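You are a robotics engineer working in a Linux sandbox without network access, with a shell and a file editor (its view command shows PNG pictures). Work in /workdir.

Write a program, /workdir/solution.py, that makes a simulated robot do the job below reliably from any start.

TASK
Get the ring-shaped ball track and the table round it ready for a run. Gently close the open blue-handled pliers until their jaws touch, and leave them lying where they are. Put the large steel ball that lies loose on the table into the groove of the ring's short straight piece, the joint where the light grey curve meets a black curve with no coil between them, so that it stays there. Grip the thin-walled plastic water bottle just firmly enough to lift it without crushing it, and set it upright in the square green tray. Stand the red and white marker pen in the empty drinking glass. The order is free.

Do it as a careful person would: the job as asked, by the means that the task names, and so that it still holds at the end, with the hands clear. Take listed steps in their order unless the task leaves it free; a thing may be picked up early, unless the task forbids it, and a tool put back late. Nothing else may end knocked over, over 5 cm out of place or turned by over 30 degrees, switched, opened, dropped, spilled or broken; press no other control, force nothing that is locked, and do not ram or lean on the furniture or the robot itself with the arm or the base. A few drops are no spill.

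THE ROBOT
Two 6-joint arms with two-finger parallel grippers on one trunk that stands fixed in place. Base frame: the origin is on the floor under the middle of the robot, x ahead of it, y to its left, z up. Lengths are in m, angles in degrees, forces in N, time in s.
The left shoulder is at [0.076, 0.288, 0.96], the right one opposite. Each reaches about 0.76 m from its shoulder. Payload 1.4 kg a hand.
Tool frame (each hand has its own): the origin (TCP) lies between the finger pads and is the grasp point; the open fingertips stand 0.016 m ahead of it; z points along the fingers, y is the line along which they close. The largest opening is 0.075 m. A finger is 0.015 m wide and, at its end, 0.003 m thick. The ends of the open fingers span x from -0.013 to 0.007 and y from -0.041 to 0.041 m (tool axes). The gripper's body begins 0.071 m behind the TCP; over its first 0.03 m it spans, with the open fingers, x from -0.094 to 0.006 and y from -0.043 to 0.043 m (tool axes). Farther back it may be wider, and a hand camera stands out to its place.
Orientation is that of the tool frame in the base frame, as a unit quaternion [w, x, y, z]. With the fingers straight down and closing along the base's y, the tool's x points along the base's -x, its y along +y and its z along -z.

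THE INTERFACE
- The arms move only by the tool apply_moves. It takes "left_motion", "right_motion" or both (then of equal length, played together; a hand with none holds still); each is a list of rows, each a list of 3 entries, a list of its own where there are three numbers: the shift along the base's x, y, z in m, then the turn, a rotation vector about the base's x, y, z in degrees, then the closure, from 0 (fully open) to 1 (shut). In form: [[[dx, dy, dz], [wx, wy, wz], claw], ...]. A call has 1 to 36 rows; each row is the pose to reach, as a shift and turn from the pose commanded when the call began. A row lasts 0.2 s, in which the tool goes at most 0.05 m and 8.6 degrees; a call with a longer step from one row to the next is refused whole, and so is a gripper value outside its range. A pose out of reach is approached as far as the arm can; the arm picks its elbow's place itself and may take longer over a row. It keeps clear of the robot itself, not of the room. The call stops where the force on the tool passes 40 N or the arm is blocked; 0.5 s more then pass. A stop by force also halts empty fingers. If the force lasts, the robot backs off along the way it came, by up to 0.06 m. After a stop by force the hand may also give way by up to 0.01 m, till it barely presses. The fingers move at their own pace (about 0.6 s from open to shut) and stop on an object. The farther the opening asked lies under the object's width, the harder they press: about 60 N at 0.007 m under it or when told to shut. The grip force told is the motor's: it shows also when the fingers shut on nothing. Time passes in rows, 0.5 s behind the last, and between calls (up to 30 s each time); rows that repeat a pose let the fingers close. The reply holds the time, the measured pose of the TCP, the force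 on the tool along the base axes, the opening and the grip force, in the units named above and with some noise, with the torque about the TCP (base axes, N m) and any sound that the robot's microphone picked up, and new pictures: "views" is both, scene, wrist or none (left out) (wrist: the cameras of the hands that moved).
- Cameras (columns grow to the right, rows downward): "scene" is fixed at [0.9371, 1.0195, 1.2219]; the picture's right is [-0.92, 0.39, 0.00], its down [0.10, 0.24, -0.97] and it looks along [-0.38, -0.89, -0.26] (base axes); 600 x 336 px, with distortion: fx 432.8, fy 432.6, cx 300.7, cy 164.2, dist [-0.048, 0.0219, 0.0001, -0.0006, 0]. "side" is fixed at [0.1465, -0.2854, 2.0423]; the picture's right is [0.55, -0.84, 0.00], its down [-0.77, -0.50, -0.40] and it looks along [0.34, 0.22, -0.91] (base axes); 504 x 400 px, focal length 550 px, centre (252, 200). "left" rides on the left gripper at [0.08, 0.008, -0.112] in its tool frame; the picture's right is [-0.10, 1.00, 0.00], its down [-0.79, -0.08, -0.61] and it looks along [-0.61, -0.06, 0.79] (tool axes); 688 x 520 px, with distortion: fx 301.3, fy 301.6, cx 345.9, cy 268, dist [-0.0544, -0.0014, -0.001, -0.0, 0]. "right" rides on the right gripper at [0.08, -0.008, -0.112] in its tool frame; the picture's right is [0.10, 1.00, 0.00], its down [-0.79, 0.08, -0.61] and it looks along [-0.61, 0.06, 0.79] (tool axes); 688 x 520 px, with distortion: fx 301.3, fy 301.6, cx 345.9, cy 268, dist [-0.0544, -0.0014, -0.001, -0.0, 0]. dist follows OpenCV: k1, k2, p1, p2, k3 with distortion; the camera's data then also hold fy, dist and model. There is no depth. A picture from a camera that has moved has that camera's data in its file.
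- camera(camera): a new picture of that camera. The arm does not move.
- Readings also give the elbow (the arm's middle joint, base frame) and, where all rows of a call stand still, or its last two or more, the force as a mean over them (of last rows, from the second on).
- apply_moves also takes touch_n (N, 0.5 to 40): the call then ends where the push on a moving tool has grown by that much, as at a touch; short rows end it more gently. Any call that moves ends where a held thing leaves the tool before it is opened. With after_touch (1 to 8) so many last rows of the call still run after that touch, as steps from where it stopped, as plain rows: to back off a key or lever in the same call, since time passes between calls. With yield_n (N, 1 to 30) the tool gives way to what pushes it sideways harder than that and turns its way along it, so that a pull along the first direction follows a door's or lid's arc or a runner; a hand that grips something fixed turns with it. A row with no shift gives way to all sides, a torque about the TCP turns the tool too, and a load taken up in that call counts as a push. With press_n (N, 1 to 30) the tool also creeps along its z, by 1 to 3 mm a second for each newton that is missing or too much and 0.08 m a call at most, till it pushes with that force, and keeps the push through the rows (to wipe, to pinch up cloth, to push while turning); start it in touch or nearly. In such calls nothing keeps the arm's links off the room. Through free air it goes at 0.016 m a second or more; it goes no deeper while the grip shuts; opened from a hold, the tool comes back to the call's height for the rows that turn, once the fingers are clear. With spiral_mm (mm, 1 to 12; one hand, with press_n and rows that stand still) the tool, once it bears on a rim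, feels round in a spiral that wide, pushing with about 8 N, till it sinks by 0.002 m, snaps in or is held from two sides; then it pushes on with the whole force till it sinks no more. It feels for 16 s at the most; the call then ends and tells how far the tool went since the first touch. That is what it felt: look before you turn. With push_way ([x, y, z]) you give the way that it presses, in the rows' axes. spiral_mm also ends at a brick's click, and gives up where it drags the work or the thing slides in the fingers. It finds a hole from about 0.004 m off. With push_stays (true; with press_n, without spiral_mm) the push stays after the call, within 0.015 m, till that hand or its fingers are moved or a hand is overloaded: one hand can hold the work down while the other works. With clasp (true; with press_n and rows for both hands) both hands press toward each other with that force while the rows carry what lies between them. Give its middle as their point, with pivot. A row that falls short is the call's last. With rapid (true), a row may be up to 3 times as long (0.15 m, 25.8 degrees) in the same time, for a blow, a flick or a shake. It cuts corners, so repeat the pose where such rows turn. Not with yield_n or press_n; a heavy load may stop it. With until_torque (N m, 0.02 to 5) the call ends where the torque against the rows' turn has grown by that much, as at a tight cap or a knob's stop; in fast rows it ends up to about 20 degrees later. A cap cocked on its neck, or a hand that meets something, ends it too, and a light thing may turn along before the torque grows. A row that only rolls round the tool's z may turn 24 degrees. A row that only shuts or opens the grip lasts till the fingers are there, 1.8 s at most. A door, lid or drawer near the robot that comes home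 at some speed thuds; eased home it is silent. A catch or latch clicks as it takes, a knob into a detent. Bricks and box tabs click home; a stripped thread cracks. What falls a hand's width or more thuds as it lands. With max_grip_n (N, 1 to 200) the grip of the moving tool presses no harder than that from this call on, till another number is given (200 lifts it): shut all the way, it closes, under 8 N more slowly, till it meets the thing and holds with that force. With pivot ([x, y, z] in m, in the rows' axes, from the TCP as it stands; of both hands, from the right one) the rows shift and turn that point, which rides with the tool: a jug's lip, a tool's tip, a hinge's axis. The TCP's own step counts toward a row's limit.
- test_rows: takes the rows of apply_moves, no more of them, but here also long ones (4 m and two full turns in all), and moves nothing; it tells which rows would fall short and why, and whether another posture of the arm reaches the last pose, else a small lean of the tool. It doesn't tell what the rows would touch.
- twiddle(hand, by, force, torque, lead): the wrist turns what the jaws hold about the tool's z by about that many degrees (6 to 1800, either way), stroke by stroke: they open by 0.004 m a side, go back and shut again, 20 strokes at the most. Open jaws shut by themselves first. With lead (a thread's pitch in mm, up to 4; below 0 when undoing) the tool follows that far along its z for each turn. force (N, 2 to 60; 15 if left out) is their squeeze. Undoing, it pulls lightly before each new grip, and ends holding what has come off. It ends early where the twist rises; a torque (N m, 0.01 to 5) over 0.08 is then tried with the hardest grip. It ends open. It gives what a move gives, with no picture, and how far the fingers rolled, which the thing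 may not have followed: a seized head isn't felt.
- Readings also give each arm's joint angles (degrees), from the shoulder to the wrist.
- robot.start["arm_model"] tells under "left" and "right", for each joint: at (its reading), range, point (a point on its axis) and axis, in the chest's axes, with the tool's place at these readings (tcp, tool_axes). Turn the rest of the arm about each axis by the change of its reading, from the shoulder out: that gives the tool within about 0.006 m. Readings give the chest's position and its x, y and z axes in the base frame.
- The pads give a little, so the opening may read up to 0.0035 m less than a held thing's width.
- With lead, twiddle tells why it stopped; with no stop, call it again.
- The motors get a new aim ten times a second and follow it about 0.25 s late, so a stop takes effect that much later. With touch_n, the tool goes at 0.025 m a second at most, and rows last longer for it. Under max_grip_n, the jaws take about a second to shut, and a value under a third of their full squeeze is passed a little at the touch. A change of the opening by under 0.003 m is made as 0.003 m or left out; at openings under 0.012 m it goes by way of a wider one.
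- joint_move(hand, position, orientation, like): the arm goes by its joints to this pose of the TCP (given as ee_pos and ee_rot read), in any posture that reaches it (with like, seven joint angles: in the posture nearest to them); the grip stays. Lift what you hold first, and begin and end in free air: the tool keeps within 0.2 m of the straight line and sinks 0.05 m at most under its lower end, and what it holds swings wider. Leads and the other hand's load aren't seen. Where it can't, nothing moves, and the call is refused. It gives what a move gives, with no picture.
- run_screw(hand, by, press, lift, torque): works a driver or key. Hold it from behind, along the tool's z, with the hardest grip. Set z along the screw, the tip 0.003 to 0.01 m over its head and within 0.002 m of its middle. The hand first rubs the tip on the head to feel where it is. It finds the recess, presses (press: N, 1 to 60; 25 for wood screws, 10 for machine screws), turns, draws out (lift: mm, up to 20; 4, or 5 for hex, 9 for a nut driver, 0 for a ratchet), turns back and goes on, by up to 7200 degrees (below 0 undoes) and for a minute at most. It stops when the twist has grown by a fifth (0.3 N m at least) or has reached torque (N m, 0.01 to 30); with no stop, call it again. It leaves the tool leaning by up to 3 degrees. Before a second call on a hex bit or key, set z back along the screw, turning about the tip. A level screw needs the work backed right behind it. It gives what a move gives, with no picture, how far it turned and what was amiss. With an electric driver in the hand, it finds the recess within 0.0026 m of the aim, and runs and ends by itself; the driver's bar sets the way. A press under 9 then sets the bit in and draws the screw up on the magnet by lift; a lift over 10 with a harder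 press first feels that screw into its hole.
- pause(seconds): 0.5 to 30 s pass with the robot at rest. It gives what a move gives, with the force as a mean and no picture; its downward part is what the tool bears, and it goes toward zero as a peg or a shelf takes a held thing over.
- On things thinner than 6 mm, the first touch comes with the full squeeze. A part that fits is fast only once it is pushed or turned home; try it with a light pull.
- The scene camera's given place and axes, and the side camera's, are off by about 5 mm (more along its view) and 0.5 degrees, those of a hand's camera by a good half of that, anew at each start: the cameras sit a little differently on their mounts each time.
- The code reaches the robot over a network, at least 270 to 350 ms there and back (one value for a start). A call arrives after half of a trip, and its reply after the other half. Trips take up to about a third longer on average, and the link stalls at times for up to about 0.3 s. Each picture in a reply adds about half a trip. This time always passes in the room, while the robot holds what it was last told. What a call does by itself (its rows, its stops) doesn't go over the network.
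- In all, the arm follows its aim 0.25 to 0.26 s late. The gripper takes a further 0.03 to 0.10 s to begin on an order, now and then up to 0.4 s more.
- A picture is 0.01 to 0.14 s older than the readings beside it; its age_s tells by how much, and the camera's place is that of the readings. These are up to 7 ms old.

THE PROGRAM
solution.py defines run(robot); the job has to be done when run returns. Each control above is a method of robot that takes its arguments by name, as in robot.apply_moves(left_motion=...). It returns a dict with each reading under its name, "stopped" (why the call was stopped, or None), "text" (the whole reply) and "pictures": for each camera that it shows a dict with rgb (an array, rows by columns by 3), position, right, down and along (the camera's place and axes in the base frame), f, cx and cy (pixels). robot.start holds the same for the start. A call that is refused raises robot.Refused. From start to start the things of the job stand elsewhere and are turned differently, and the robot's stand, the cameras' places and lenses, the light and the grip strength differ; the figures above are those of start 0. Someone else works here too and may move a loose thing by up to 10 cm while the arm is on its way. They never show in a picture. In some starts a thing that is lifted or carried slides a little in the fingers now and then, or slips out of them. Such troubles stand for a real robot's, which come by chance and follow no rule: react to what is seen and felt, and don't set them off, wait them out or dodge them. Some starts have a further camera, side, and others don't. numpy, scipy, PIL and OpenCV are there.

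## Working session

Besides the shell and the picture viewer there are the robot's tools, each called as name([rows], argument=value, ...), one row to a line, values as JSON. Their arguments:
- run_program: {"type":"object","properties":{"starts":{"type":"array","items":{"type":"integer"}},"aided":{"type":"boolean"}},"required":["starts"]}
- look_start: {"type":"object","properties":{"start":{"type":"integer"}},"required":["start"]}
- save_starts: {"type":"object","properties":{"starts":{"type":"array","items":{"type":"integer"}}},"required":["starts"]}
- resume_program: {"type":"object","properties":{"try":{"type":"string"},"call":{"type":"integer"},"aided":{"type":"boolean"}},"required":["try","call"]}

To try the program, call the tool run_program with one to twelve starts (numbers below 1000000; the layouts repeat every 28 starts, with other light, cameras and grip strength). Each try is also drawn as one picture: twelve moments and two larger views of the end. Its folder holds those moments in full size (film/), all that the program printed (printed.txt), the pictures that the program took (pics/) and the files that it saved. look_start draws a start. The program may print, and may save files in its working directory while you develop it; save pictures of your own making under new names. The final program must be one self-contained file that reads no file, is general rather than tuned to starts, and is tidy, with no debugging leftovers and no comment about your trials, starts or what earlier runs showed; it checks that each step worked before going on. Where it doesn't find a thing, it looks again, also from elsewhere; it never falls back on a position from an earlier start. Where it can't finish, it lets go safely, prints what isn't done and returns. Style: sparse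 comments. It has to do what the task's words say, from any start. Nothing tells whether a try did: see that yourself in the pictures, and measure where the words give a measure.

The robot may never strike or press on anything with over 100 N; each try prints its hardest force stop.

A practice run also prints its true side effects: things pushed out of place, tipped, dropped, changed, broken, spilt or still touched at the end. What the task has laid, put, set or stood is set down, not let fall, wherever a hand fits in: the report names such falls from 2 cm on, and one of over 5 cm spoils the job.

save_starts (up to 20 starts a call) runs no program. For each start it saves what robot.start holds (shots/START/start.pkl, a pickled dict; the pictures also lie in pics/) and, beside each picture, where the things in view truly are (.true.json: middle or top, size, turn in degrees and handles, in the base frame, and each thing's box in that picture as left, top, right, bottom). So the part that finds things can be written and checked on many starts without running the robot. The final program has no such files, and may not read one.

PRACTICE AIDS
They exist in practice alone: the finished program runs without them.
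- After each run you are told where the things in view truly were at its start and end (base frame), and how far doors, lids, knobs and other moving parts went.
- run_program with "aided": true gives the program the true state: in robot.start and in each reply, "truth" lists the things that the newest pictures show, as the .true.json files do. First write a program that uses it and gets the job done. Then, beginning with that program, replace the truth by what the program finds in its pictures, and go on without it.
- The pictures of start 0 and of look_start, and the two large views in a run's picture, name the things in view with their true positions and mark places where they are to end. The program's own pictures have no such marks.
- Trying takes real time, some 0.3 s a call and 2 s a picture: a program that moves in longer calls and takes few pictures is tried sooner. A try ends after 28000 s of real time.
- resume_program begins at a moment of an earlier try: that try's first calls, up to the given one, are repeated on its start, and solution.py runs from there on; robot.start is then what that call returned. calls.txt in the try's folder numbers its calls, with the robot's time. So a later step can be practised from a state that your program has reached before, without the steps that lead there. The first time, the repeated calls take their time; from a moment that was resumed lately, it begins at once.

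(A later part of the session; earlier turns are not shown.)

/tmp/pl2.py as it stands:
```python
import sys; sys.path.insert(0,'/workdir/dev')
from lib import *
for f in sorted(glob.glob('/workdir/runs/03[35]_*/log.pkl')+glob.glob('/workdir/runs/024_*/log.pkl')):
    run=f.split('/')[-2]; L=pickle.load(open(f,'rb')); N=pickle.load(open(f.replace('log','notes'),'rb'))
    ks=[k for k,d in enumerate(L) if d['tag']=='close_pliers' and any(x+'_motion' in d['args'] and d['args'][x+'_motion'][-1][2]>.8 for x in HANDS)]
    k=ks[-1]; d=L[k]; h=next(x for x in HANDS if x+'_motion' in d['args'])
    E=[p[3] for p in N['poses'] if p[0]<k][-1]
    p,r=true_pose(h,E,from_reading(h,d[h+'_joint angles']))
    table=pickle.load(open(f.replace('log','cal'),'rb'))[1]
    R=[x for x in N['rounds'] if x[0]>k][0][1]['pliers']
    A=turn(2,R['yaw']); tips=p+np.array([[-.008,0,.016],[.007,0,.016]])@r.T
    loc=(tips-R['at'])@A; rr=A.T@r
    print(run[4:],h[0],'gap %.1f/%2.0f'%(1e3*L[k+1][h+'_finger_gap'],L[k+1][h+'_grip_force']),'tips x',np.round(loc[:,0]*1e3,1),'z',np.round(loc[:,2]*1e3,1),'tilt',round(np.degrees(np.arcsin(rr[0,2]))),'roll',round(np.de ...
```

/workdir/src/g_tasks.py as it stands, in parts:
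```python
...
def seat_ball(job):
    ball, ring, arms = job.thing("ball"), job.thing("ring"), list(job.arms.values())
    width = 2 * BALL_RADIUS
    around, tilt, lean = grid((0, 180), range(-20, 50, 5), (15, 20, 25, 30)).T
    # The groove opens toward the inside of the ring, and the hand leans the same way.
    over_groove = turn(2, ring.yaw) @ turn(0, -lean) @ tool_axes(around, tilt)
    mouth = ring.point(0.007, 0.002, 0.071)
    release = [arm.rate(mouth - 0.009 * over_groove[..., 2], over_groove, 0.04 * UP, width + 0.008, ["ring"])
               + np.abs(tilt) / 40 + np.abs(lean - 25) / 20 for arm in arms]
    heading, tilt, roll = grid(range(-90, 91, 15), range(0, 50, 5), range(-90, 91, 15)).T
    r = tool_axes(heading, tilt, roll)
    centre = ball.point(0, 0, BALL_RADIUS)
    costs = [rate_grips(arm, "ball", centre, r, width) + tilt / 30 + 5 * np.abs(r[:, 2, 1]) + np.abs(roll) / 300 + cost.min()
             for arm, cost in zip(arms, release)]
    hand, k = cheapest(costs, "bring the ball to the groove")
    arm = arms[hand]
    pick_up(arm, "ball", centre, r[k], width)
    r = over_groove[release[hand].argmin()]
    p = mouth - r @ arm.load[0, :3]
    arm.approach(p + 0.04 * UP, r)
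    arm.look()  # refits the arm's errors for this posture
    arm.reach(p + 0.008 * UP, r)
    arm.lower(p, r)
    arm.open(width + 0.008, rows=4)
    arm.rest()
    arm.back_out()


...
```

View /workdir/runs/040_start979159/film.png

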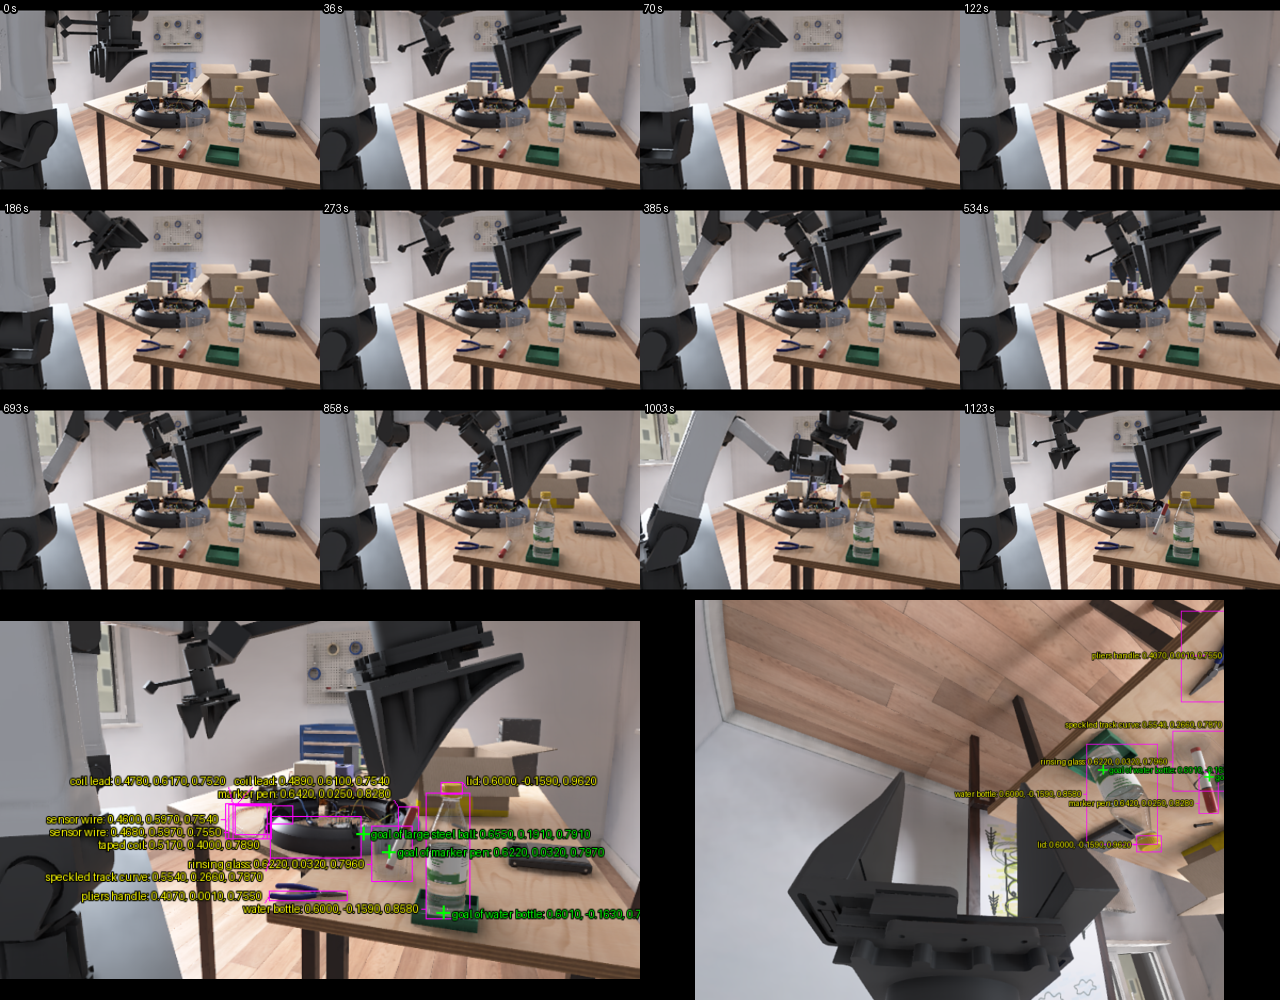

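```bash
cd /workdir && sed -i "s#sorted(glob.glob('/workdir/runs/03\[35\]_\*/log.pkl')+glob.glob('/workdir/runs/024_\*/log.pkl'))#sorted(glob.glob('/workdir/runs/040_*/log.pkl'))#" /tmp/pl2.py && OMP_NUM_THREADS=1 python3 /tmp/pl2.py; cat src/c_see.py
```

```text
start246769 l gap 28.1/ 0 tips x [24.5  9.7] z [5.3 2.8] tilt 10 roll 0 yaw 0
start389838 r gap 27.6/ 0 tips x [23.9  8.9] z [2.6 2.6] tilt 0 roll 0 yaw 1
start461323 r gap 28.1/ 0 tips x [27.4 12.5] z [4.  2.7] tilt 5 roll 0 yaw 1
start519728 r gap 27.8/ 1 tips x [ 6.7 21.7] z [3.7 3.7] tilt 0 roll 0 yaw 1
start529468 l gap 27.7/ 0 tips x [25.5 10.7] z [4.8 2.3] tilt 10 roll 0 yaw 1
start63738 r gap 28.4/ 0 tips x [24.1  9.1] z [1.6 1.6] tilt 0 roll 0 yaw -1
start650508 l gap 27.9/ 0 tips x [28.2 15.3] z [9.8 2.2] tilt 30 roll 0 yaw 7
start69657 r gap 28.2/ 0 tips x [26.6 12.1] z [6.2 2.4] tilt 15 roll 0 yaw 1
start819980 l gap 27.8/ 0 tips x [28.3 14.3] z [8.6 3.4] tilt 20 roll 0 yaw -2
start852743 r gap 28.0/ 0 tips x [24.7 10. ] z [ 2.  -0.7] tilt 10 roll 0 yaw -2
start972709 l gap 27.4/ 0 tips x [26.6 12.5] z [8.1 2.9] tilt 20 roll 0 yaw 0
start979159 l gap 27.8/ 0 tips x [27.4 13.3] z [8.9 3.6] tilt 20 roll 0 yaw -1


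# ---------------------------------------------------------------- finding things

@dataclass
class Thing:
    at: np.ndarray
    yaw: float = 0.0
    score: float = 0.0
    opening: float = 0.0

    def point(self, x, y=0.0, z=0.0):
        return self.at + turn(2, self.yaw) @ [x, y, z]


def tint(view):
    """Log colours relative to the wood."""
    logs = np.log(cv2.GaussianBlur(view.rgb.astype(np.float32), (0, 0), 0.6) + 10)
    some = logs[::4, ::4][view.layer(unhidden)[::4, ::4] > 0]
    r, g, b = some.T
    wood = (r - g > 0.04) & (r - g < 0.35) & (g - b > 0.02) & (g - b < 0.5) & (g > 4.3) & (r < 5.55)
    usual = np.median(some[wood], 0) if wood.sum() > 300 else np.log([190, 155, 130], dtype=np.float32)
    return np.moveaxis(logs - usual, -1, 0)


def ramp(value, low, high):
    return np.clip((value - low) / (high - low), 0, 1)


def red(view):
    r, g, b = view.layer(tint)
    return ramp(r - g, 0.15, 0.5) * ramp(g - b, 0.45, 0.25)


def green(view):
    r, g, b = view.layer(tint)
    return ramp(g - r, 0.3, 0.7) * ramp(g - b, -0.2, -0.05)


def blue(view):
    r, g, b = view.layer(tint)
    return ramp(b - g, 0.3, 0.7)


def yellow(view):
    r, g, b = view.layer(tint)
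    return ramp(g - b, 0.2, 0.6) * ramp(g - r, 0.3, 0.18)


def pale(view):
    r, g, b = view.layer(tint)
    return ramp(b - r, 0.05, 0.35)


def black(view):
    return ramp(view.layer(tint)[1], -0.5, -1.0)


def grey(view):
    return view.layer(pale) * (1 - view.layer(black))


def solid(view):
    return np.maximum(view.layer(pale), view.layer(black))


def hairline(view):
    return ramp(cv2.morphologyEx(view.layer(tint)[1], cv2.MORPH_BLACKHAT, np.ones((7, 7), np.uint8)), 0.03, 0.3)


# A pattern is a list of (layer, height, weight, points): where, in the thing's own frame, the layer
# should show (weight above 0) or should not (weight below 0).

def beside(curve, *offsets):
    """The curve moved to its left by each offset."""
    left = unit(np.gradient(curve, axis=0))[:, ::-1] * [-1, 1]
    return np.concatenate([curve + offset * left for offset in offsets])


def edge(layer, height, curve, offsets, weight=1.0):
    """The layer shows to the left of the curve and not to its right."""
    return [(layer, height, side * weight, beside(curve, *side * np.array(offsets))) for side in (1, -1)]


def stretch(x0, x1, y=0.0, count=8):
    return np.c_[np.linspace(x0, x1, count), np.full(count, y)]


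def tray_pattern():
    sides = [stretch(-0.043, 0.043, -TRAY_HALF, 5) @ turn(2, a)[:2, :2] for a in (0, 90, 180, 270)]
    pattern = [(green, 0.01, 4, 0.86 * np.concatenate(sides)), (green, 0.01, -4, circle(0.085, 12))]
    return pattern + [part for z in (0, TRAY_TOP) for side in sides for part in edge(green, z, side, (0.001, 0.003))]


def bottle_pattern():
    pattern = [(yellow, BOTTLE_TOP - 0.009, 2, circle(0.008, 8)), (yellow, BOTTLE_TOP - 0.009, -2, circle(0.04))]
    for z in (BOTTLE_TOP, BOTTLE_TOP - 0.02):
        pattern += [(yellow, z, 1, circle(0.0135)), (yellow, z, -1, circle(0.0175))]
    return pattern


def glass_pattern():
    around = np.r_[circle(GLASS_RADIUS - 0.004, 40), circle(GLASS_RADIUS + 0.004, 40)]
    return [(hairline, GLASS_TOP, 1, circle(GLASS_RADIUS, 60)), (hairline, GLASS_TOP, -1, around)]


def ball_pattern():
    # The ball mirrors the wood in its lower part, so its pale patch lies above its middle.
    patch, around = np.r_[circle(0.002, 6), circle(0.004, 12)], np.r_[circle(0.009), circle(0.012), circle(0.017)]
    return [(pale, 0.0125, 1, patch), (solid, 0.0125, -2, around)]


def pen_pattern():
    cap, barrel = stretch(0.026, 0.066), stretch(-0.056, 0.016)
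    ends = grid([-0.072, 0.072, -0.075, 0.075], [-0.004, 0.004])
    return [(red, PEN_RADIUS, 3, beside(cap, -0.007, -0.003, 0.003, 0.007)),
            (red, PEN_RADIUS, -2, beside(cap, -0.014, -0.011, 0.011, 0.014)),
            (red, PEN_RADIUS, 1, grid([-0.066, -0.063], [-0.004, 0.004])), (red, PEN_RADIUS, -1, ends),
            (red, PEN_RADIUS, -1, grid([-0.057, 0.018], [-0.004, 0.004])),
            (grey, PEN_RADIUS, 2, beside(barrel, -0.006, -0.002, 0.002, 0.006)),
            (grey, PEN_RADIUS, -2, beside(barrel, -0.014, -0.011, 0.011, 0.014))]


def pliers_handles(opening):
    handle = HANDLE @ turn(2, opening / 2)[:2, :2]
    return handle, handle * [1, -1]


def pliers_pattern(opening):
    jaw = stretch(0.008, 0.034, 0.002) @ turn(2, -opening / 2)[:2, :2]
    jaws, around = np.r_[jaw, circle(0.005, 8)], np.r_[beside(jaw, 0.007), circle(0.011)[4:9]]
    pattern = [(solid, 0.006, weight, np.r_[points, points * [1, -1]]) for weight, points in ((1.5, jaws), (-1.5, around))]
    for handle in pliers_handles(opening):
        beyond = [2 * handle[0] - handle[1], 2.5 * handle[-1] - 1.5 * handle[-2]]
        pattern += [(blue, 0.005, 1, beside(handle, -0.003, 0, 0.003)),
                    (blue, 0.005, -1, np.r_[beside(handle, -0.0075, 0.0075), beyond])]
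    return pattern


def track(inward, part, arc=38):
    """A line along the groove, moved inward; the origin is the middle of the straight piece."""
    if part == "straight":
        return stretch(-STRAIGHT / 2, STRAIGHT / 2, inward, 4)
    angles = np.linspace(*{"black": (-90 - arc, -100), "grey": (-87, arc - 90)}[part], 8)
    centre = [-STRAIGHT / 2 if part == "black" else STRAIGHT / 2, CURVE_RADIUS]
    return centre + (CURVE_RADIUS - inward) * level(angles)[:, :2]


def ring_pattern():
    both = [np.concatenate([track(y, part, 60) for part in ("black", "straight", "grey")]) for y in (-0.055, 0.05)]
    joint = [grid(-STRAIGHT / 2 + side * np.array([0.003, 0.007, 0.012]), [-0.028, -0.02]) for side in (-1, 1)]
    return [(black, 0.045, 2, beside(track(-0.005, "black", 60), -0.02, 0, 0.015)), (solid, 0.035, -2, both[0]),
            (grey, 0.045, 2, beside(track(-0.005, "grey", 60), -0.02, 0, 0.015)), (solid, 0.035, -2, both[1]),
            (black, 0.048, 1, joint[0]), (black, 0.048, -1, joint[1])]


def groove_pattern():
    """The corners of the track's cross-section are its outline from one side or another."""
    pattern = []
    for inward, height, side in TRACK_CORNERS:
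        line = np.concatenate([track(inward, part) for part in ("black", "straight", "grey")])
        pattern += edge(solid, height, line[::side], (0.0008, 0.002))
    for inward, height in ((-0.028, 0.046), (-0.018, 0.055), (0.018, 0.044)):
        pattern += edge(black, height, grid([-STRAIGHT / 2], [inward - 0.003, inward + 0.003]), (0.001, 0.003, 0.006), 0.2)
    return pattern


def evidence(views, layer, points):
    """From -1 to 1, whether the layer shows at points given for each view; 0 where they are hidden."""
    total, count = 0, 0
    for view, own in zip(views, points):
        pixels = view.project(own).astype(np.float32)
        seen = cv2.remap(view.layer(unhidden), pixels, None, cv2.INTER_NEAREST)
        total = total + seen * (2 * cv2.remap(view.layer(layer), pixels, None, cv2.INTER_LINEAR) - 1)
        count = count + seen
    return total / (np.maximum(count, 1) + np.float32(0.05 * (len(views) - 1)))


def search(patterns, views, centre, reach, step, yaws, allowed=None):
    """The best fit within reach of the centre; patterns maps each opening to its pattern."""
    margin = int(max(norm(part[3]).max() for pattern in patterns.values() for part in pattern) / step) + 2
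    size = 2 * int(reach / step) + 1
    ticks = step * (np.arange(size + 2 * margin) - size // 2 - margin)
    plane = (centre + np.stack(np.broadcast_arrays(ticks[:, None], ticks, 0), -1)).astype(np.float32)
    places = plane[margin:-margin, margin:-margin]
    barred = 0 if allowed is None else 2 * ~allowed(places)
    maps, best = {}, Thing(centre, score=-9)
    for (opening, pattern), yaw in product(patterns.items(), yaws):
        scores = np.zeros((size, size), np.float32)
        for layer, height, weight, points in pattern:
            if (layer, height) not in maps:
                maps[layer, height] = evidence(views, layer, [plane + height * UP] * len(views))
            cells = np.round(points @ turn(2, yaw)[:2, :2].T / step).astype(int) + margin
            scores += weight / len(cells) * sum(maps[layer, height][i:i + size, j:j + size] for i, j in cells)
        scores = scores / sum(abs(part[2]) for part in pattern) - barred
        cell = np.unravel_index(scores.argmax(), scores.shape)
        if scores[cell] > best.score:
            best = Thing(places[cell].astype(float), float(yaw), float(scores[cell]), opening)
    return best


def lid_ray(view, lid, within):
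    """The ray to the bottle's lid, if it shows near the given place; from below, it is a mere crescent."""
    scale = view.focal[0] / norm(lid - view.at)
    mask = cv2.morphologyEx((view.layer(yellow) > 0.4).astype(np.uint8), cv2.MORPH_CLOSE, np.ones((5, 5), np.uint8))
    _, _, stats, middles = cv2.connectedComponentsWithStats(mask)
    sizes = stats[:, cv2.CC_STAT_AREA] / (np.pi * (LID_RADIUS * scale) ** 2)
    sizes *= (sizes < 2.7) & (norm(middles - view.project(lid)) < within * scale)
    return view.axes @ view.local_rays(middles[sizes.argmax()])[0] if sizes.max() > 0.15 else None


def pen_scores(views, middles, axes):
    """How well pens with these middles and axes, either way round, fit the red in the pictures."""
    middles, axes = np.r_[middles, middles][:, None], np.r_[axes, -axes][:, None]
    sides = [unit(np.cross(axes, middles - view.at)) for view in views]
    parts = [part[2:] for part in pen_pattern() if part[0] is red]
    scores = sum(weight * evidence(views, red, [middles + on[:, :1] * axes + on[:, 1:] * side for side in sides]).mean(1)
                 for weight, on in parts)
    return scores.reshape(2, -1).max(0) / sum(abs(weight) for weight, _ in parts)


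def find_standing_pen(views, glass):
    disc = grid(np.linspace(-0.03, 0.03, 11), np.linspace(-0.03, 0.03, 11), [0])
    disc = disc[norm(disc) < 0.031]
    feet = np.repeat(disc, len(disc), 0) + glass.point(0, 0, GLASS_FLOOR + 0.004)
    axes = unit(np.tile(disc, (len(disc), 1)) + glass.point(0, 0, GLASS_TOP) - feet)
    scores = pen_scores(views, feet + PEN_HALF * axes, axes)
    return Thing(glass.at, bearing(axes[scores.argmax()]), scores.max()) if scores.max() > 0.3 else None


def find_seated_ball(views, ring):
    """The ball is a bright break in the dark band of the straight piece's groove."""
    places = ring.at + grid(np.linspace(-0.018, 0.018, 19), (-0.002, 0, 0.002, 0.004), [0.06]) @ turn(2, ring.yaw).T
    probes = places[:, None] + np.outer([-0.017, -0.014, -0.003, 0.003, 0.014, 0.017], level(ring.yaw))
    before, middle, behind = evidence(views, black, [probes] * len(views)).reshape(-1, 3, 2).mean(2).T
    scores = (np.minimum(before, behind) - middle) / 2
    return Thing(places[scores.argmax()] - BALL_RADIUS * UP, 0, scores.max()) if scores.max() > 0.35 else None


def tray_in_place(view, tray):
    """Whether green shows along the tray's edges wherever they are in sight."""
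    edges = [stretch(-0.045, 0.045, 0.045, 10) @ turn(2, tray.yaw + a)[:2, :2] for a in (0, 90, 180, 270)]
    points = np.array([tray.at + np.c_[edge, np.full(10, z)] for edge in edges for z in (0.004, TRAY_TOP - 0.003)])
    seen = evidence([view], green, [points])
    return np.sum(seen < -0.6) < 0.2 * np.sum(seen != 0)


@dataclass
class Kind:
    patterns: dict
    turns: float = 0
    least: float = 0.4
    least_close: float = 0.3
    fine: dict = None


KINDS = {
    "bottle": Kind({0: bottle_pattern()}, 0, 0.3),
    "ring": Kind({0: ring_pattern()}, 360, 0.4, fine={0: groove_pattern()}),
    "tray": Kind({0: tray_pattern()}, 90, 0.25),
    "glass": Kind({0: glass_pattern()}, 0, 0.2, 0.2),
    "pen": Kind({0: pen_pattern()}, 360, 0.45),
    "pliers": Kind({a: pliers_pattern(a) for a in (3, 14, 25)}, 360, 0.3,
                   fine={a: pliers_pattern(a) for a in range(-2, 33, 2)}),
    "ball": Kind({0: ball_pattern()}, 0, 0.62, 0.45),
}


def find(name, views, centre, reach, allowed=None):
    kind = KINDS[name]
    rough = search(kind.patterns, views, centre, reach, 0.003 if kind.turns else 0.0015,
                   np.arange(0, max(kind.turns, 1), 5), allowed)
    if rough.score < kind.least:
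        return None
    yaws = rough.yaw + (np.arange(-5, 5.1, 0.5) if kind.turns else np.zeros(1))
    thing = search(kind.fine or kind.patterns, views, rough.at, 0.009, 0.0006, yaws)
    thing.score = rough.score
    return thing


def find_close(name, view, old):
    """A thing as a close view shows it near its known place, if it does."""
    kind = KINDS[name]
    yaws = old.yaw + (np.arange(-8, 8.1, 1) if kind.turns else np.zeros(1))
    new = search(kind.fine or kind.patterns, [view], old.at, 0.012, 0.0008, yaws)
    if name == "pen":
        # Its ends may lie outside the picture, so only a large shift along it is believed.
        if search(kind.patterns, [view], old.at, 0.05, 0.001, [new.yaw]).score > new.score + 0.15:
            return None
        new.at -= level(new.yaw) * ((new.at - old.at) @ level(new.yaw))
    return new if new.score > kind.least_close else None
```

```bash
cd /workdir && sed -i 's/mouth = ring.point(0.007, 0.002, 0.071)/mouth = ring.point(0.008, 0.002, 0.071)/' src/g_tasks.py && cat src/a_kin.py src/d_solids.py
```

```text
"""Closes the pliers, seats the ball, stands the pen in the glass and sets the bottle in the tray."""
from collections import Counter
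from contextlib import suppress
from copy import copy
from dataclasses import dataclass
from itertools import combinations, product

import cv2
import numpy as np
from scipy.sparse.csgraph import dijkstra
from scipy.spatial import Delaunay
from scipy.spatial.transform import Rotation

HANDS = ("left", "right")
SIDE = {"left": 1.0, "right": -1.0}
UP = np.array([0.0, 0.0, 1.0])

# Shapes of the things, in metres.
BALL_RADIUS = 0.009
PEN_RADIUS, PEN_HALF = 0.009, 0.068
GLASS_RADIUS, GLASS_TOP, GLASS_FLOOR = 0.039, 0.092, 0.011
BOTTLE_RADIUS, BOTTLE_TOP, LID_RADIUS, LID_HEIGHT = 0.032, 0.216, 0.014, 0.206
TRAY_HALF, TRAY_TOP = 0.05, 0.02
# One handle of the shut pliers, from the pivot.
HANDLE = np.array([[-0.0185, 0.0104], [-0.0240, 0.0135], [-0.0326, 0.0179], [-0.0410, 0.0214], [-0.0494, 0.0244],
                   [-0.0574, 0.0262], [-0.0654, 0.0272], [-0.0730, 0.0269], [-0.0805, 0.0258], [-0.0873, 0.0243],
                   [-0.0920, 0.0232]])
STRAIGHT, CURVE_RADIUS, GROOVE_HEIGHT = 0.04, 0.15, 0.051
# Corners of the track's cross-section: inward from the groove, height, and the side that is solid.
TRACK_CORNERS = [(-0.033, 0.0, 1), (-0.033, 0.041, 1), (-0.01, 0.063, -1), (0.0095, 0.054, -1), (0.0235, 0.0385, -1),
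                 (0.0235, 0.0, -1)]


class Failed(Exception):
    """A step did not work out."""


class NoWay(Failed):
    """No clear way was found for a step."""


class Blocked(Failed):
    """The loaded arm stayed too far from its command, which the robot then gave up."""


def unit(v):
    return v / np.maximum(np.linalg.norm(v, axis=-1, keepdims=True), 1e-12)


def norm(v):
    return np.linalg.norm(v, axis=-1)


def turn(axis, degrees):
    a = np.radians(np.asarray(degrees, float))
    i, j = (axis + 1) % 3, (axis + 2) % 3
    m = np.zeros(a.shape + (3, 3))
    m[..., axis, axis] = 1
    m[..., i, i] = m[..., j, j] = np.cos(a)
    m[..., j, i] = np.sin(a)
    m[..., i, j] = -np.sin(a)
    return m


def level(degrees):
    return turn(2, degrees)[..., 0]


def bearing(v):
    return np.degrees(np.arctan2(v[..., 1], v[..., 0]))


def inverted(m):
    return np.swapaxes(m, -1, -2)


def rotvec(m):
    return Rotation.from_matrix(m).as_rotvec()


def rotmat(v):
    return Rotation.from_rotvec(v).as_matrix()


def grid(*axes):
    return np.array(list(product(*axes)), float)


def circle(radius, count=24):
    return radius * level(np.arange(count) * 360 / count)[:, :2]


# ---------------------------------------------------------------- kinematics

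# Joints, in degrees: yaw, shoulder, elbow, wrist pitch, wrist swing, roll.
LOWER = np.array([-148.0, -88, 13.8, -88, -88, -118])
UPPER = np.array([148.0, 118, 175, 88, 88, 118])
UPPER_ARM = np.array([0, 0, 0.264])
FOREARM = np.array([0.245, 0, 0.06])
WRIST = np.array([0, 0, -0.074])
TOOL = np.array([0.044, 0, 0.1663])
SHOULDER = np.array([0.02, 0, 0])
FINGERS_DOWN = np.diag([-1.0, 1, -1])


def arm_base(hand):
    return np.array([0.06, 0.3 * SIDE[hand], 0.96])


def from_reading(hand, r):
    s = SIDE[hand]
    return np.array([-s * r[0], r[1], r[3], r[4], s * (r[5] - 90), s * r[6]])


def to_reading(hand, q):
    s = SIDE[hand]
    return [float(a) for a in (-s * q[0], q[1], 0, q[2], q[3], 90 + s * q[4], s * q[5])]


def links(hand, q):
    """Origin and axes of the upper arm, forearm, wrist and tool."""
    yaw, shoulder, elbow, pitch, swing, roll = np.moveaxis(np.asarray(q, float), -1, 0)
    base = turn(2, yaw)
    r1 = base @ turn(1, shoulder)
    r2 = base @ turn(1, shoulder + elbow - 90)
    r3 = base @ turn(1, shoulder + elbow + pitch - 180)
    r4 = r3 @ turn(0, swing) @ turn(2, roll) @ FINGERS_DOWN
    p1 = arm_base(hand) + base @ SHOULDER
    p2 = p1 + r1 @ UPPER_ARM
    p3 = p2 + r2 @ FOREARM
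    return (p1, r1), (p2, r2), (p3, r3), (p3 + r3 @ WRIST + r4 @ TOOL, r4)


def forward(hand, q):
    return links(hand, q)[3]


def inverse(hand, p, r):
    """Elbow-up joint angles for tool poses; NaN where out of reach."""
    w = p - r @ TOOL - arm_base(hand)
    yaw = bearing(w)
    m = turn(2, -yaw) @ r @ FINGERS_DOWN
    lean = np.arctan2(m[..., 0, 2], m[..., 2, 2])
    lean = np.where(lean > np.pi / 2, lean - 2 * np.pi, lean)
    swing = -np.arcsin(np.clip(m[..., 1, 2], -1, 1))
    roll = np.arctan2(m[..., 1, 0], m[..., 1, 1])
    out = norm(w[..., :2]) - SHOULDER[0] - WRIST[2] * np.sin(lean)
    up = w[..., 2] - WRIST[2] * np.cos(lean)
    a, b = norm(UPPER_ARM), norm(FOREARM)
    cosine = (out**2 + up**2 - a * a - b * b) / (2 * a * b)
    bend = np.arccos(np.where(np.abs(cosine) <= 1, cosine, np.nan))
    shoulder = np.arctan2(out, up) - np.arctan2(b * np.sin(bend), a + b * np.cos(bend))
    elbow = bend + np.arctan2(FOREARM[2], FOREARM[0])
    rest = np.stack([shoulder, elbow, lean + np.pi - shoulder - elbow, swing, roll], -1)
    return np.concatenate([yaw[..., None], np.degrees(rest)], -1)


def tool_axes(heading, tilt, roll=0.0, swing=0.0):
    """Fingers tilted from straight down toward the heading."""
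    return turn(2, heading) @ turn(1, -np.asarray(tilt)) @ turn(0, swing) @ turn(2, roll) @ FINGERS_DOWN


# ---------------------------------------------------------------- obstacles

# The robot is covered by balls (x, y, z, radius); a solid is a function that gives the distance to it.
FINGER = np.array([[x, radius, z, radius]
                   for z, back, radius in ((0.014, -0.007, 0.002), (0.007, -0.012, 0.002), (-0.003, -0.02, 0.003),
                                           (-0.015, -0.032, 0.004), (-0.029, -0.05, 0.007), (-0.046, -0.082, 0.012))
                   for x in np.linspace(back + radius, 0.007 - radius, 3 if z > -0.01 else 4)])
PALM = np.r_[grid(np.linspace(-0.082, -0.006, 4), np.linspace(-0.038, 0.038, 4), [-0.073], [0.015]),
             grid([-0.044], [0], [-0.1, -0.125, -0.15, -0.175], [0.032]), [[-0.083, 0, -0.098, 0.02]],
             grid([0.02, 0.05], [0], [-0.13], [0.015]), grid([0.086], [-0.008, 0.008], [-0.12], [0.019])]
UPPER_ARM_BALLS = grid([0], [0], [0.1, 0.18, 0.264], [0.05])
FOREARM_BALLS = np.r_[grid([0.05, 0.1, 0.15, 0.2], [0], [0.06], [0.042]), [[0.245, 0, 0.06, 0.04]]]
WRIST_BALLS = np.array([[0, 0, -0.074, 0.038], [0.065, 0, -0.074, 0.036], [0.04, 0, -0.03, 0.03]])
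LOADS = {
    None: np.zeros((0, 4)),
    "ball": np.array([[0, 0, BALL_RADIUS, BALL_RADIUS]]),
    "pen": grid(np.linspace(PEN_RADIUS - PEN_HALF, PEN_HALF - PEN_RADIUS, 11), [0], [PEN_RADIUS], [PEN_RADIUS]),
    "bottle": np.r_[np.c_[circle(0.026, 10), np.full((10, 2), 0.006)], grid([0], [0], np.arange(0.033, 0.13, 0.024), [0.033]),
                    [[0, 0, 0.16, 0.025], [0, 0, 0.198, 0.02]]],
}


def moved(balls, p, r):
    centres = p[..., None, :] + balls[:, :3] @ inverted(r)
    return np.concatenate([centres, np.broadcast_to(balls[:, 3:], centres.shape[:-1] + (1,))], -1)


def finger_balls(gap):
    one = FINGER + [0, gap / 2, 0, 0]
    return np.r_[one, one * [1, -1, 1, 1]]


def post(a, b, radius, height, wall=None):
    """An upright solid around the line from a to b on the table; hollow if its wall's thickness is given."""
    def distance(points):
        along, offset = (b - a)[:2], (points - a)[..., :2]
        share = np.clip(offset @ along / (along @ along + 1e-12), 0, 1)
        side = norm(offset - share[..., None] * along) - radius
        side = side if wall is None else np.abs(side + wall / 2) - wall / 2
        above = points[..., 2] - a[2] - height
        return np.where((side > 0) & (above > 0), np.hypot(side, above), np.maximum(side, above))

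    return distance


def track_solid(ring):
    corners = np.array(TRACK_CORNERS)[:, :2]
    normals = unit(np.diff(corners, axis=0))[:, ::-1] * [-1, 1]

    def distance(points):
        local = (points - ring.point(0, CURVE_RADIUS + STRAIGHT / 2)) @ turn(2, ring.yaw)
        inward = CURVE_RADIUS - norm(np.maximum(np.abs(local[..., :2]) - STRAIGHT / 2, 0))
        section = np.stack([inward, local[..., 2]], -1)
        return (section @ normals.T - np.sum(corners[:-1] * normals, 1)).max(-1)

    return distance


def solids_of(name, thing):
    point, at = thing.point, thing.at
    if name == "ring":
        reach = CURVE_RADIUS + STRAIGHT / 2
        coils = [point(-reach, reach), point(reach, reach), point(0, 2 * reach)]
        return [track_solid(thing), post(point(0, reach), point(0, reach), 0.11, 0.07),
                post(point(-0.031, -0.013), point(-0.031, -0.02), 0.007, 0.073),
                post(point(-0.031, 0.019), point(-0.031, 0.019), 0.007, 0.06)] + [post(c, c, 0.045, 0.08) for c in coils]
    if name == "tray":
        corners = [point(*corner) for corner in (TRAY_HALF - 0.002) * np.array([[1, 1], [1, -1], [-1, -1], [-1, 1]])]
        return [post(corners[k - 1], corners[k], 0.002, TRAY_TOP) for k in range(4)]
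    if name == "bottle":
        return [post(at, at, radius, height) for radius, height in ((BOTTLE_RADIUS, 0.14), (0.027, 0.17), (0.018, BOTTLE_TOP))]
    if name == "glass":
        return [post(at, at, GLASS_RADIUS + 0.001, GLASS_TOP, wall=0.004)]
    if name == "pen":
        return [post(point(-0.06), point(0.06), PEN_RADIUS, 2 * PEN_RADIUS)]
    if name == "standing pen":
        return [post(point(0.02), point(0.05), 0.014, 0.135)]
    if name in ("ball", "seated ball"):
        return [post(at, at, BALL_RADIUS, 2 * BALL_RADIUS)]
    handles = [[point(*handle[k]) for k in (0, 4, 7, -1)] for handle in pliers_handles(thing.opening)]
    return [post(at, point(0.034), 0.01, 0.008)] + [post(h[k], h[k + 1], 0.005, 0.01) for h in handles for k in range(3)]


def balls_solid(balls):
    def distance(points):
        squares = np.sum(points**2, -1)[..., None] - 2 * points @ balls[:, :3].T + np.sum(balls[:, :3] ** 2, 1)
        return (np.sqrt(np.abs(squares)) - balls[:, 3]).min(-1)

    return distance


def clearance(balls, solids):
    return np.min([(solid(balls[..., :3]) - balls[..., 3]).min(-1) for solid in solids], 0)
```

```bash
cd /workdir && cat src/b_cal.py
```

```text
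# ---------------------------------------------------------------- cameras and calibration

CAMERA_AT = {h: np.array([0.08, 0.008 * SIDE[h], -0.1112]) for h in HANDS}
FINGERTIPS = np.array([[0.0056, -0.0395, 0.0153], [0.0056, 0.0395, 0.0153]])
# Errors of an arm: joint offsets (degrees), the camera mount's turn (degrees) and shift (mm), the give of
# shoulder, elbow and wrist under their own weight (degrees per N m), and the tool's shift at WORK_POSE (mm).
ARM_USUAL = np.r_[np.zeros(12), 0.03, 0.08, 0.25, np.zeros(3)]
ARM_SPREAD = np.array([0.6, 0.6, 0.8, 3.5, 2.0, 3.5, 0.3, 0.3, 0.3, 3.0, 3.0, 3.0, 0.03, 0.08, 0.15, 6.0, 6.0, 6.0])
WORK_POSE = np.array([15.0, 50, 85, 30, 0, 0])
POSTURE_SPREAD = np.r_[0.2, 0.2, 0.2, 0.4, 0.4, 0.4, np.full(9, 1e-4), 1.5, 1.5, 1.5]
PICTURE_SPREAD = np.array([0.0015] * 3 + [0.0004] * 3)


def joint_error(errors, q):
    shoulder, elbow, pitch = np.moveaxis(np.radians(q[..., 1:4]), -1, 0)
    on_wrist = 1.3 * np.sin(shoulder + elbow + pitch) * np.cos(np.radians(q[..., 4]))
    on_elbow = on_wrist + 4.4 * np.sin(shoulder + elbow - 0.24)
    on_shoulder = on_elbow + 7.8 * np.sin(shoulder)
    error = np.broadcast_to(errors[:6], q.shape).copy()
    error[..., 1:4] += errors[12:15] * np.stack([on_shoulder, on_elbow, on_wrist], -1)
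    return error


def mirrored(hand, q):
    return np.asarray(q, float) * [-SIDE[hand], 1, 1, 1, -SIDE[hand], -SIDE[hand]]


def base_shift(hand, errors):
    q = mirrored(hand, WORK_POSE)
    return errors[15:] / 1000 + forward(hand, q)[0] - forward(hand, q + joint_error(errors, q))[0]


def true_pose(hand, errors, q):
    p, r = forward(hand, q + joint_error(errors, q))
    return p + base_shift(hand, errors), r


class View:
    """A hand camera's picture with the pose it was taken from."""

    def __init__(self, hand, picture, reading, in_front=()):
        self.hand = hand
        self.rgb = np.ascontiguousarray(picture["rgb"])
        self.size = self.rgb.shape[1::-1]
        self.focal = np.array([picture["f"], picture.get("fy", picture["f"])])
        self.centre = np.array([picture["cx"], picture["cy"]])
        self.dist = np.array(picture.get("dist", np.zeros(5)), float)
        self.joints = from_reading(hand, reading[hand + "_joint angles"])
        self.gap = reading[hand + "_finger_gap"]
        read_axes = rotmat(rotvec(np.stack([picture[k] for k in ("right", "down", "along")], 1)))
        self.mount = forward(hand, self.joints)[1].T @ read_axes
        self.in_front = in_front
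        self.cache = {}
        self.place(ARM_USUAL)

    def place(self, errors):
        self.errors = errors
        self.at, self.axes = self.pose_with(errors)

    def pose_with(self, errors):
        p, r = true_pose(self.hand, errors, self.joints)
        return p + r @ (CAMERA_AT[self.hand] + errors[9:12] / 1000), r @ rotmat(np.radians(errors[6:9])) @ self.mount

    def pixels_on_tool(self, errors, points):
        p, r = true_pose(self.hand, errors, self.joints)
        at, axes = self.pose_with(errors)
        return self.pixels((p + points @ r.T - at) @ axes)

    def pixels(self, local):
        depth = np.maximum(local[..., 2], 1e-4)
        x, y = local[..., 0] / depth, local[..., 1] / depth
        k1, k2, p1, p2, k3 = self.dist
        r2 = np.minimum(x * x + y * y, 3.2)
        gain = 1 + r2 * (k1 + r2 * (k2 + r2 * k3))
        u = x * gain + 2 * p1 * x * y + p2 * (r2 + 2 * x * x)
        v = y * gain + 2 * p2 * x * y + p1 * (r2 + 2 * y * y)
        pixels = np.stack([u, v], -1) * self.focal + self.centre
        return np.where((x * x + y * y < 3.2)[..., None], pixels, -999.0)

    def project(self, points):
        return self.pixels((points - self.at) @ self.axes)

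    def local_rays(self, pixels):
        matrix = np.array([[self.focal[0], 0, self.centre[0]], [0, self.focal[1], self.centre[1]], [0, 0, 1]])
        flat = cv2.undistortPoints(np.asarray(pixels, float).reshape(-1, 1, 2), matrix, self.dist)[:, 0]
        return unit(np.c_[flat, np.ones(len(flat))])

    def layer(self, make):
        if make not in self.cache:
            self.cache[make] = make(self)
        return self.cache[make]

    def behind(self, balls):
        """The same view, with these balls too taken as hiding the scene."""
        view = copy(self)
        view.in_front = [*self.in_front, *balls]
        view.cache = {make: layer for make, layer in self.cache.items() if make is not unhidden}
        return view


def hand_parts(gap):
    """Corner points, in the tool frame, of convex pieces that cover what a hand's camera sees of it."""
    profile = np.array([[0.007, 0.016, 0.003], [-0.009, 0.016, 0.003], [0.007, -0.056, 0.028],
                        [-0.05, -0.056, 0.028], [-0.088, -0.056, 0.006], [0.007, -0.066, 0.028]])
    parts = [grid([-0.094, 0.006], [-0.05, 0.05], [-0.062, -0.1])]
    for side in (-1, 1):
        parts.append(np.array([[x, side * (gap / 2 + k * t), z] for x, z, t in profile for k in (0, 1)]))
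        parts.append(grid([-0.09, 0.007], [side * (gap / 2 + 0.028), 0], [-0.057, -0.07]))
    return parts


def unhidden(view):
    """1 where the picture is clear of the robot and what it holds."""
    mask = np.ones(view.size[::-1], np.uint8)
    for part in hand_parts(view.gap):
        pixels = view.pixels_on_tool(view.errors, part)
        cv2.fillConvexPoly(mask, cv2.convexHull(pixels[pixels[:, 0] > -900].round().astype(np.int32)), 0)
    for ball in view.in_front:
        local = (ball[:3] - view.at) @ view.axes
        rim = view.pixels(local + ball[3] * circle(1, 8) @ np.linalg.svd(local[None])[2][1:])
        if (rim[:, 0] > -900).sum() > 2:
            cv2.fillConvexPoly(mask, cv2.convexHull(rim[rim[:, 0] > -900].round().astype(np.int32)), 0)
    return cv2.erode(mask, np.ones((7, 7), np.uint8))


def find_fingertips(views):
    """Pixels of the two open fingertips: the hand is what stays dark in all its pictures."""
    steady = np.percentile([v.rgb.max(2) for v in views], 70, axis=0).astype(np.float32)
    tips = []
    for guess in views[0].pixels_on_tool(ARM_USUAL, FINGERTIPS):
        x, y = np.round(guess).astype(int) - [32, 30]
        patch = cv2.resize(steady[y:y + 72, x:x + 64], None, fx=4, fy=4, interpolation=cv2.INTER_CUBIC)
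        dark = patch < (np.percentile(patch[-24:], 10) + np.median(patch[:100])) / 2
        count, labels = cv2.connectedComponents(dark.astype(np.uint8))
        at_foot = np.bincount(labels[-1], minlength=count + 1)[1:]
        rows, columns = np.nonzero(labels == at_foot.argmax() + 1)
        if len(rows) < 500 or rows.min() < 3:
            return None
        top = rows <= np.sort(rows)[40] + 16
        tips.append(np.array([columns[top].mean(), rows[top].mean()]) / 4 - 0.375 + [x, y])
    return np.array(tips)


def features(view):
    grey = cv2.GaussianBlur(cv2.cvtColor(view.rgb, cv2.COLOR_RGB2GRAY), (0, 0), 0.7)
    grey = cv2.createCLAHE(3, (6, 6)).apply(grey)
    sift = cv2.SIFT_create(2500, 3, 0.02, 10, 1.6, True)
    points, codes = sift.detectAndCompute(grey, cv2.erode(unhidden(view), np.ones((13, 13), np.uint8)))
    if len(points) < 8:
        return np.zeros((0, 3)), np.zeros((0, 128), np.float32)
    return view.local_rays([p.pt for p in points]), np.sqrt(codes / codes.sum(1, keepdims=True))


def match(a, b, gate):
    """Rays to the same spots in two views, sought within gate radians of the epipolar plane."""
    (rays_a, codes_a), (rays_b, codes_b) = a.layer(features), b.layer(features)
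    if min(len(rays_a), len(rays_b)) < 8 or norm(b.at - a.at) < 0.02:
        return rays_a[:0], rays_b[:0]
    base = unit(b.at - a.at)
    da, db = (rays_a @ a.axes.T).astype(np.float32), (rays_b @ b.axes.T).astype(np.float32)
    likeness = codes_a @ codes_b.T
    likeness[np.abs(unit(np.cross(base, da)).astype(np.float32) @ db.T) > gate] = 0
    likeness[(da @ base)[:, None] < (db @ base)[None] - gate] = 0
    rows, best = np.arange(len(da)), likeness.argmax(1)
    first = likeness[rows, best]
    mutual = first >= likeness.max(0)[best]
    likeness[rows, best] = 0
    keep = mutual & (first > 0.9) & (1 - first < 0.6 * (1 - likeness.max(1)))
    return rays_a[keep], rays_b[best[keep]]


def epipolar_misses(a, b, rays_a, rays_b):
    """Misses in pixels, and their slopes by the turn and shift of both cameras."""
    da, db, base = rays_a @ a.axes.T, rays_b @ b.axes.T, b.at - a.at
    across_a, across_b, normal = np.cross(db, base), np.cross(base, da), np.cross(da, db)
    size = np.maximum(np.hypot(norm(across_a), norm(across_b)), 0.2 * norm(base))[:, None]
    miss, on_a, on_b = (normal @ base)[:, None] / size, (da @ base)[:, None], (db @ base)[:, None]
    stretch = 2 * base - on_a * da - on_b * db
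    slope = np.c_[np.cross(da, across_a), -normal, np.cross(db, across_b), normal]
    slope -= miss / size * np.c_[on_a * across_b, -stretch, -on_b * across_a, stretch]
    return a.focal[0] * miss[:, 0], a.focal[0] * slope / size


def crossing_heights(a, b, rays_a, rays_b):
    """Heights at which matched rays cross, with the same slopes, and how sure each height is."""
    def heights(move):
        da, db = rays_a @ (rotmat(move[:3]) @ a.axes).T, rays_b @ (rotmat(move[6:9]) @ b.axes).T
        at, normal = a.at + move[3:6], np.cross(da, db)
        depth = np.sum(np.cross(b.at + move[9:] - at, db) * normal, 1) / (norm(normal) ** 2 + 1e-9)
        return at[2] + da[:, 2] * depth

    height = heights(np.zeros(12))
    slope = np.stack([(heights(step) - height) / 1e-5 for step in np.eye(12) * 1e-5], 1)
    return height, slope, 0.4 / a.focal[0] * norm(slope[:, [0, 1, 2, 6, 7, 8]]) + 0.0003


def pose_slope(view):
    """How the camera turns and shifts with each of its arm's errors."""
    at, axes = view.pose_with(view.errors)
    poses = [view.pose_with(view.errors + step) for step in np.eye(len(ARM_USUAL)) * 0.01]
    return np.array([np.r_[rotvec(r @ axes.T), p - at] for p, r in poses]).T / 0.01


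def fingertip_misses(view, tips):
    def miss(errors):
        return (view.pixels_on_tool(errors, FINGERTIPS) - tips).ravel() / 0.4

    now = miss(view.errors)
    return now, np.stack([(miss(view.errors + step) - now) / 0.01 for step in np.eye(len(ARM_USUAL)) * 0.01], 1)


def robust(miss, slope):
    weight = 1 / (1 + miss * miss)
    return miss * weight, slope * weight[:, None]


def newton_step(terms):
    miss, slope = (np.concatenate(part) for part in zip(*terms))
    return -np.linalg.solve(slope.T @ slope, slope.T @ miss)


class Calibration:
    """The arms' errors and the table's height that make the survey pictures agree."""

    def __init__(self, views):
        self.views = views
        size = len(ARM_USUAL)
        usual = np.r_[ARM_USUAL, ARM_USUAL, np.zeros(6 * len(views) + 1)]
        spread = np.r_[ARM_SPREAD, ARM_SPREAD, np.tile(PICTURE_SPREAD, len(views)), 1e3]
        self._apply(usual)
        own = [[view for view in views if view.hand == hand] for hand in HANDS]
        tips = [find_fingertips(group) for group in own]
        x = usual
        for fine, gate, scales in ((False, 0.25, np.geomspace(30, 1, 18)), (True, 0.008, np.geomspace(2, 0.8, 8))):
            pairs = [(i, j, *match(views[i], views[j], gate)) for i, j in combinations(range(len(views)), 2)]
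            pairs = [pair for pair in pairs if len(pair[2]) >= 6]
            if fine:
                x[-1] = self._table_level(pairs)
            for scale in scales:
                slopes = np.zeros((len(views), 6, len(x)))
                for k, view in enumerate(views):
                    slopes[k, :, size * HANDS.index(view.hand) + np.arange(size)] = pose_slope(view).T
                    slopes[k, :, 2 * size + 6 * k + np.arange(6)] = np.eye(6)
                terms = [((x - usual) / spread, np.diag(1 / spread))]
                for i, j, rays_a, rays_b in pairs:
                    both = np.r_[slopes[i], slopes[j]]
                    miss, slope = epipolar_misses(views[i], views[j], rays_a, rays_b)
                    terms.append(robust(miss / scale, slope @ both / scale))
                    if fine:
                        height, slope, doubt = crossing_heights(views[i], views[j], rays_a, rays_b)
                        slope = slope @ both - np.eye(len(x))[-1]
                        weight = (np.abs(miss) < 1.2) / (2 * scale * doubt)
                        terms.append(robust((height - x[-1]) * weight, slope * weight[:, None]))
                for n in range(2):
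                    if tips[n] is not None:
                        miss, slope = fingertip_misses(own[n][0], tips[n])
                        terms.append((miss, np.pad(slope, ((0, 0), (n * size, len(x) - (n + 1) * size)))))
                x = x + newton_step(terms)
                self._apply(x)
        self._table_level(pairs)
        self.table = x[-1]

    def _apply(self, x):
        size = len(ARM_USUAL)
        self.errors = dict(zip(HANDS, x[:2 * size].reshape(2, size)))
        for view, own in zip(self.views, x[2 * size:-1].reshape(-1, 6)):
            view.place(self.errors[view.hand])
            view.axes, view.at = rotmat(own[:3]) @ view.axes, view.at + own[3:]

    def _table_level(self, pairs):
        levels = np.arange(0.6, 0.9, 0.0005)
        votes = np.zeros(len(levels))
        for i, j, *rays in pairs:
            height, _, doubt = crossing_heights(self.views[i], self.views[j], *rays)
            good = (np.abs(epipolar_misses(self.views[i], self.views[j], *rays)[0]) < 0.8) & (doubt < 0.004)
            votes += np.exp(-0.5 * ((height[good] - levels[:, None]) / 0.002) ** 2).sum(1)
        self.support = votes.max()
        return levels[votes.argmax()]

    def locate(self, view):
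        """Refits the arm's errors, for this picture's posture, to what the picture shares with the survey."""
        usual = self.errors[view.hand]
        view.place(usual)
        pairs = [(other, *match(view, other, 0.03)) for other in self.views]
        for scale in np.geomspace(5, 0.8, 9):
            miss, slope = (np.concatenate(part) for part in zip(*(epipolar_misses(view, *pair) for pair in pairs)))
            prior = (view.errors - usual) / POSTURE_SPREAD, np.diag(1 / POSTURE_SPREAD)
            view.place(view.errors + newton_step([prior, robust(miss / scale, slope[:, :6] @ pose_slope(view) / scale)]))
        view.support = np.sum(np.abs(miss) < 1)
        if view.support < 40:
            view.place(usual)
```

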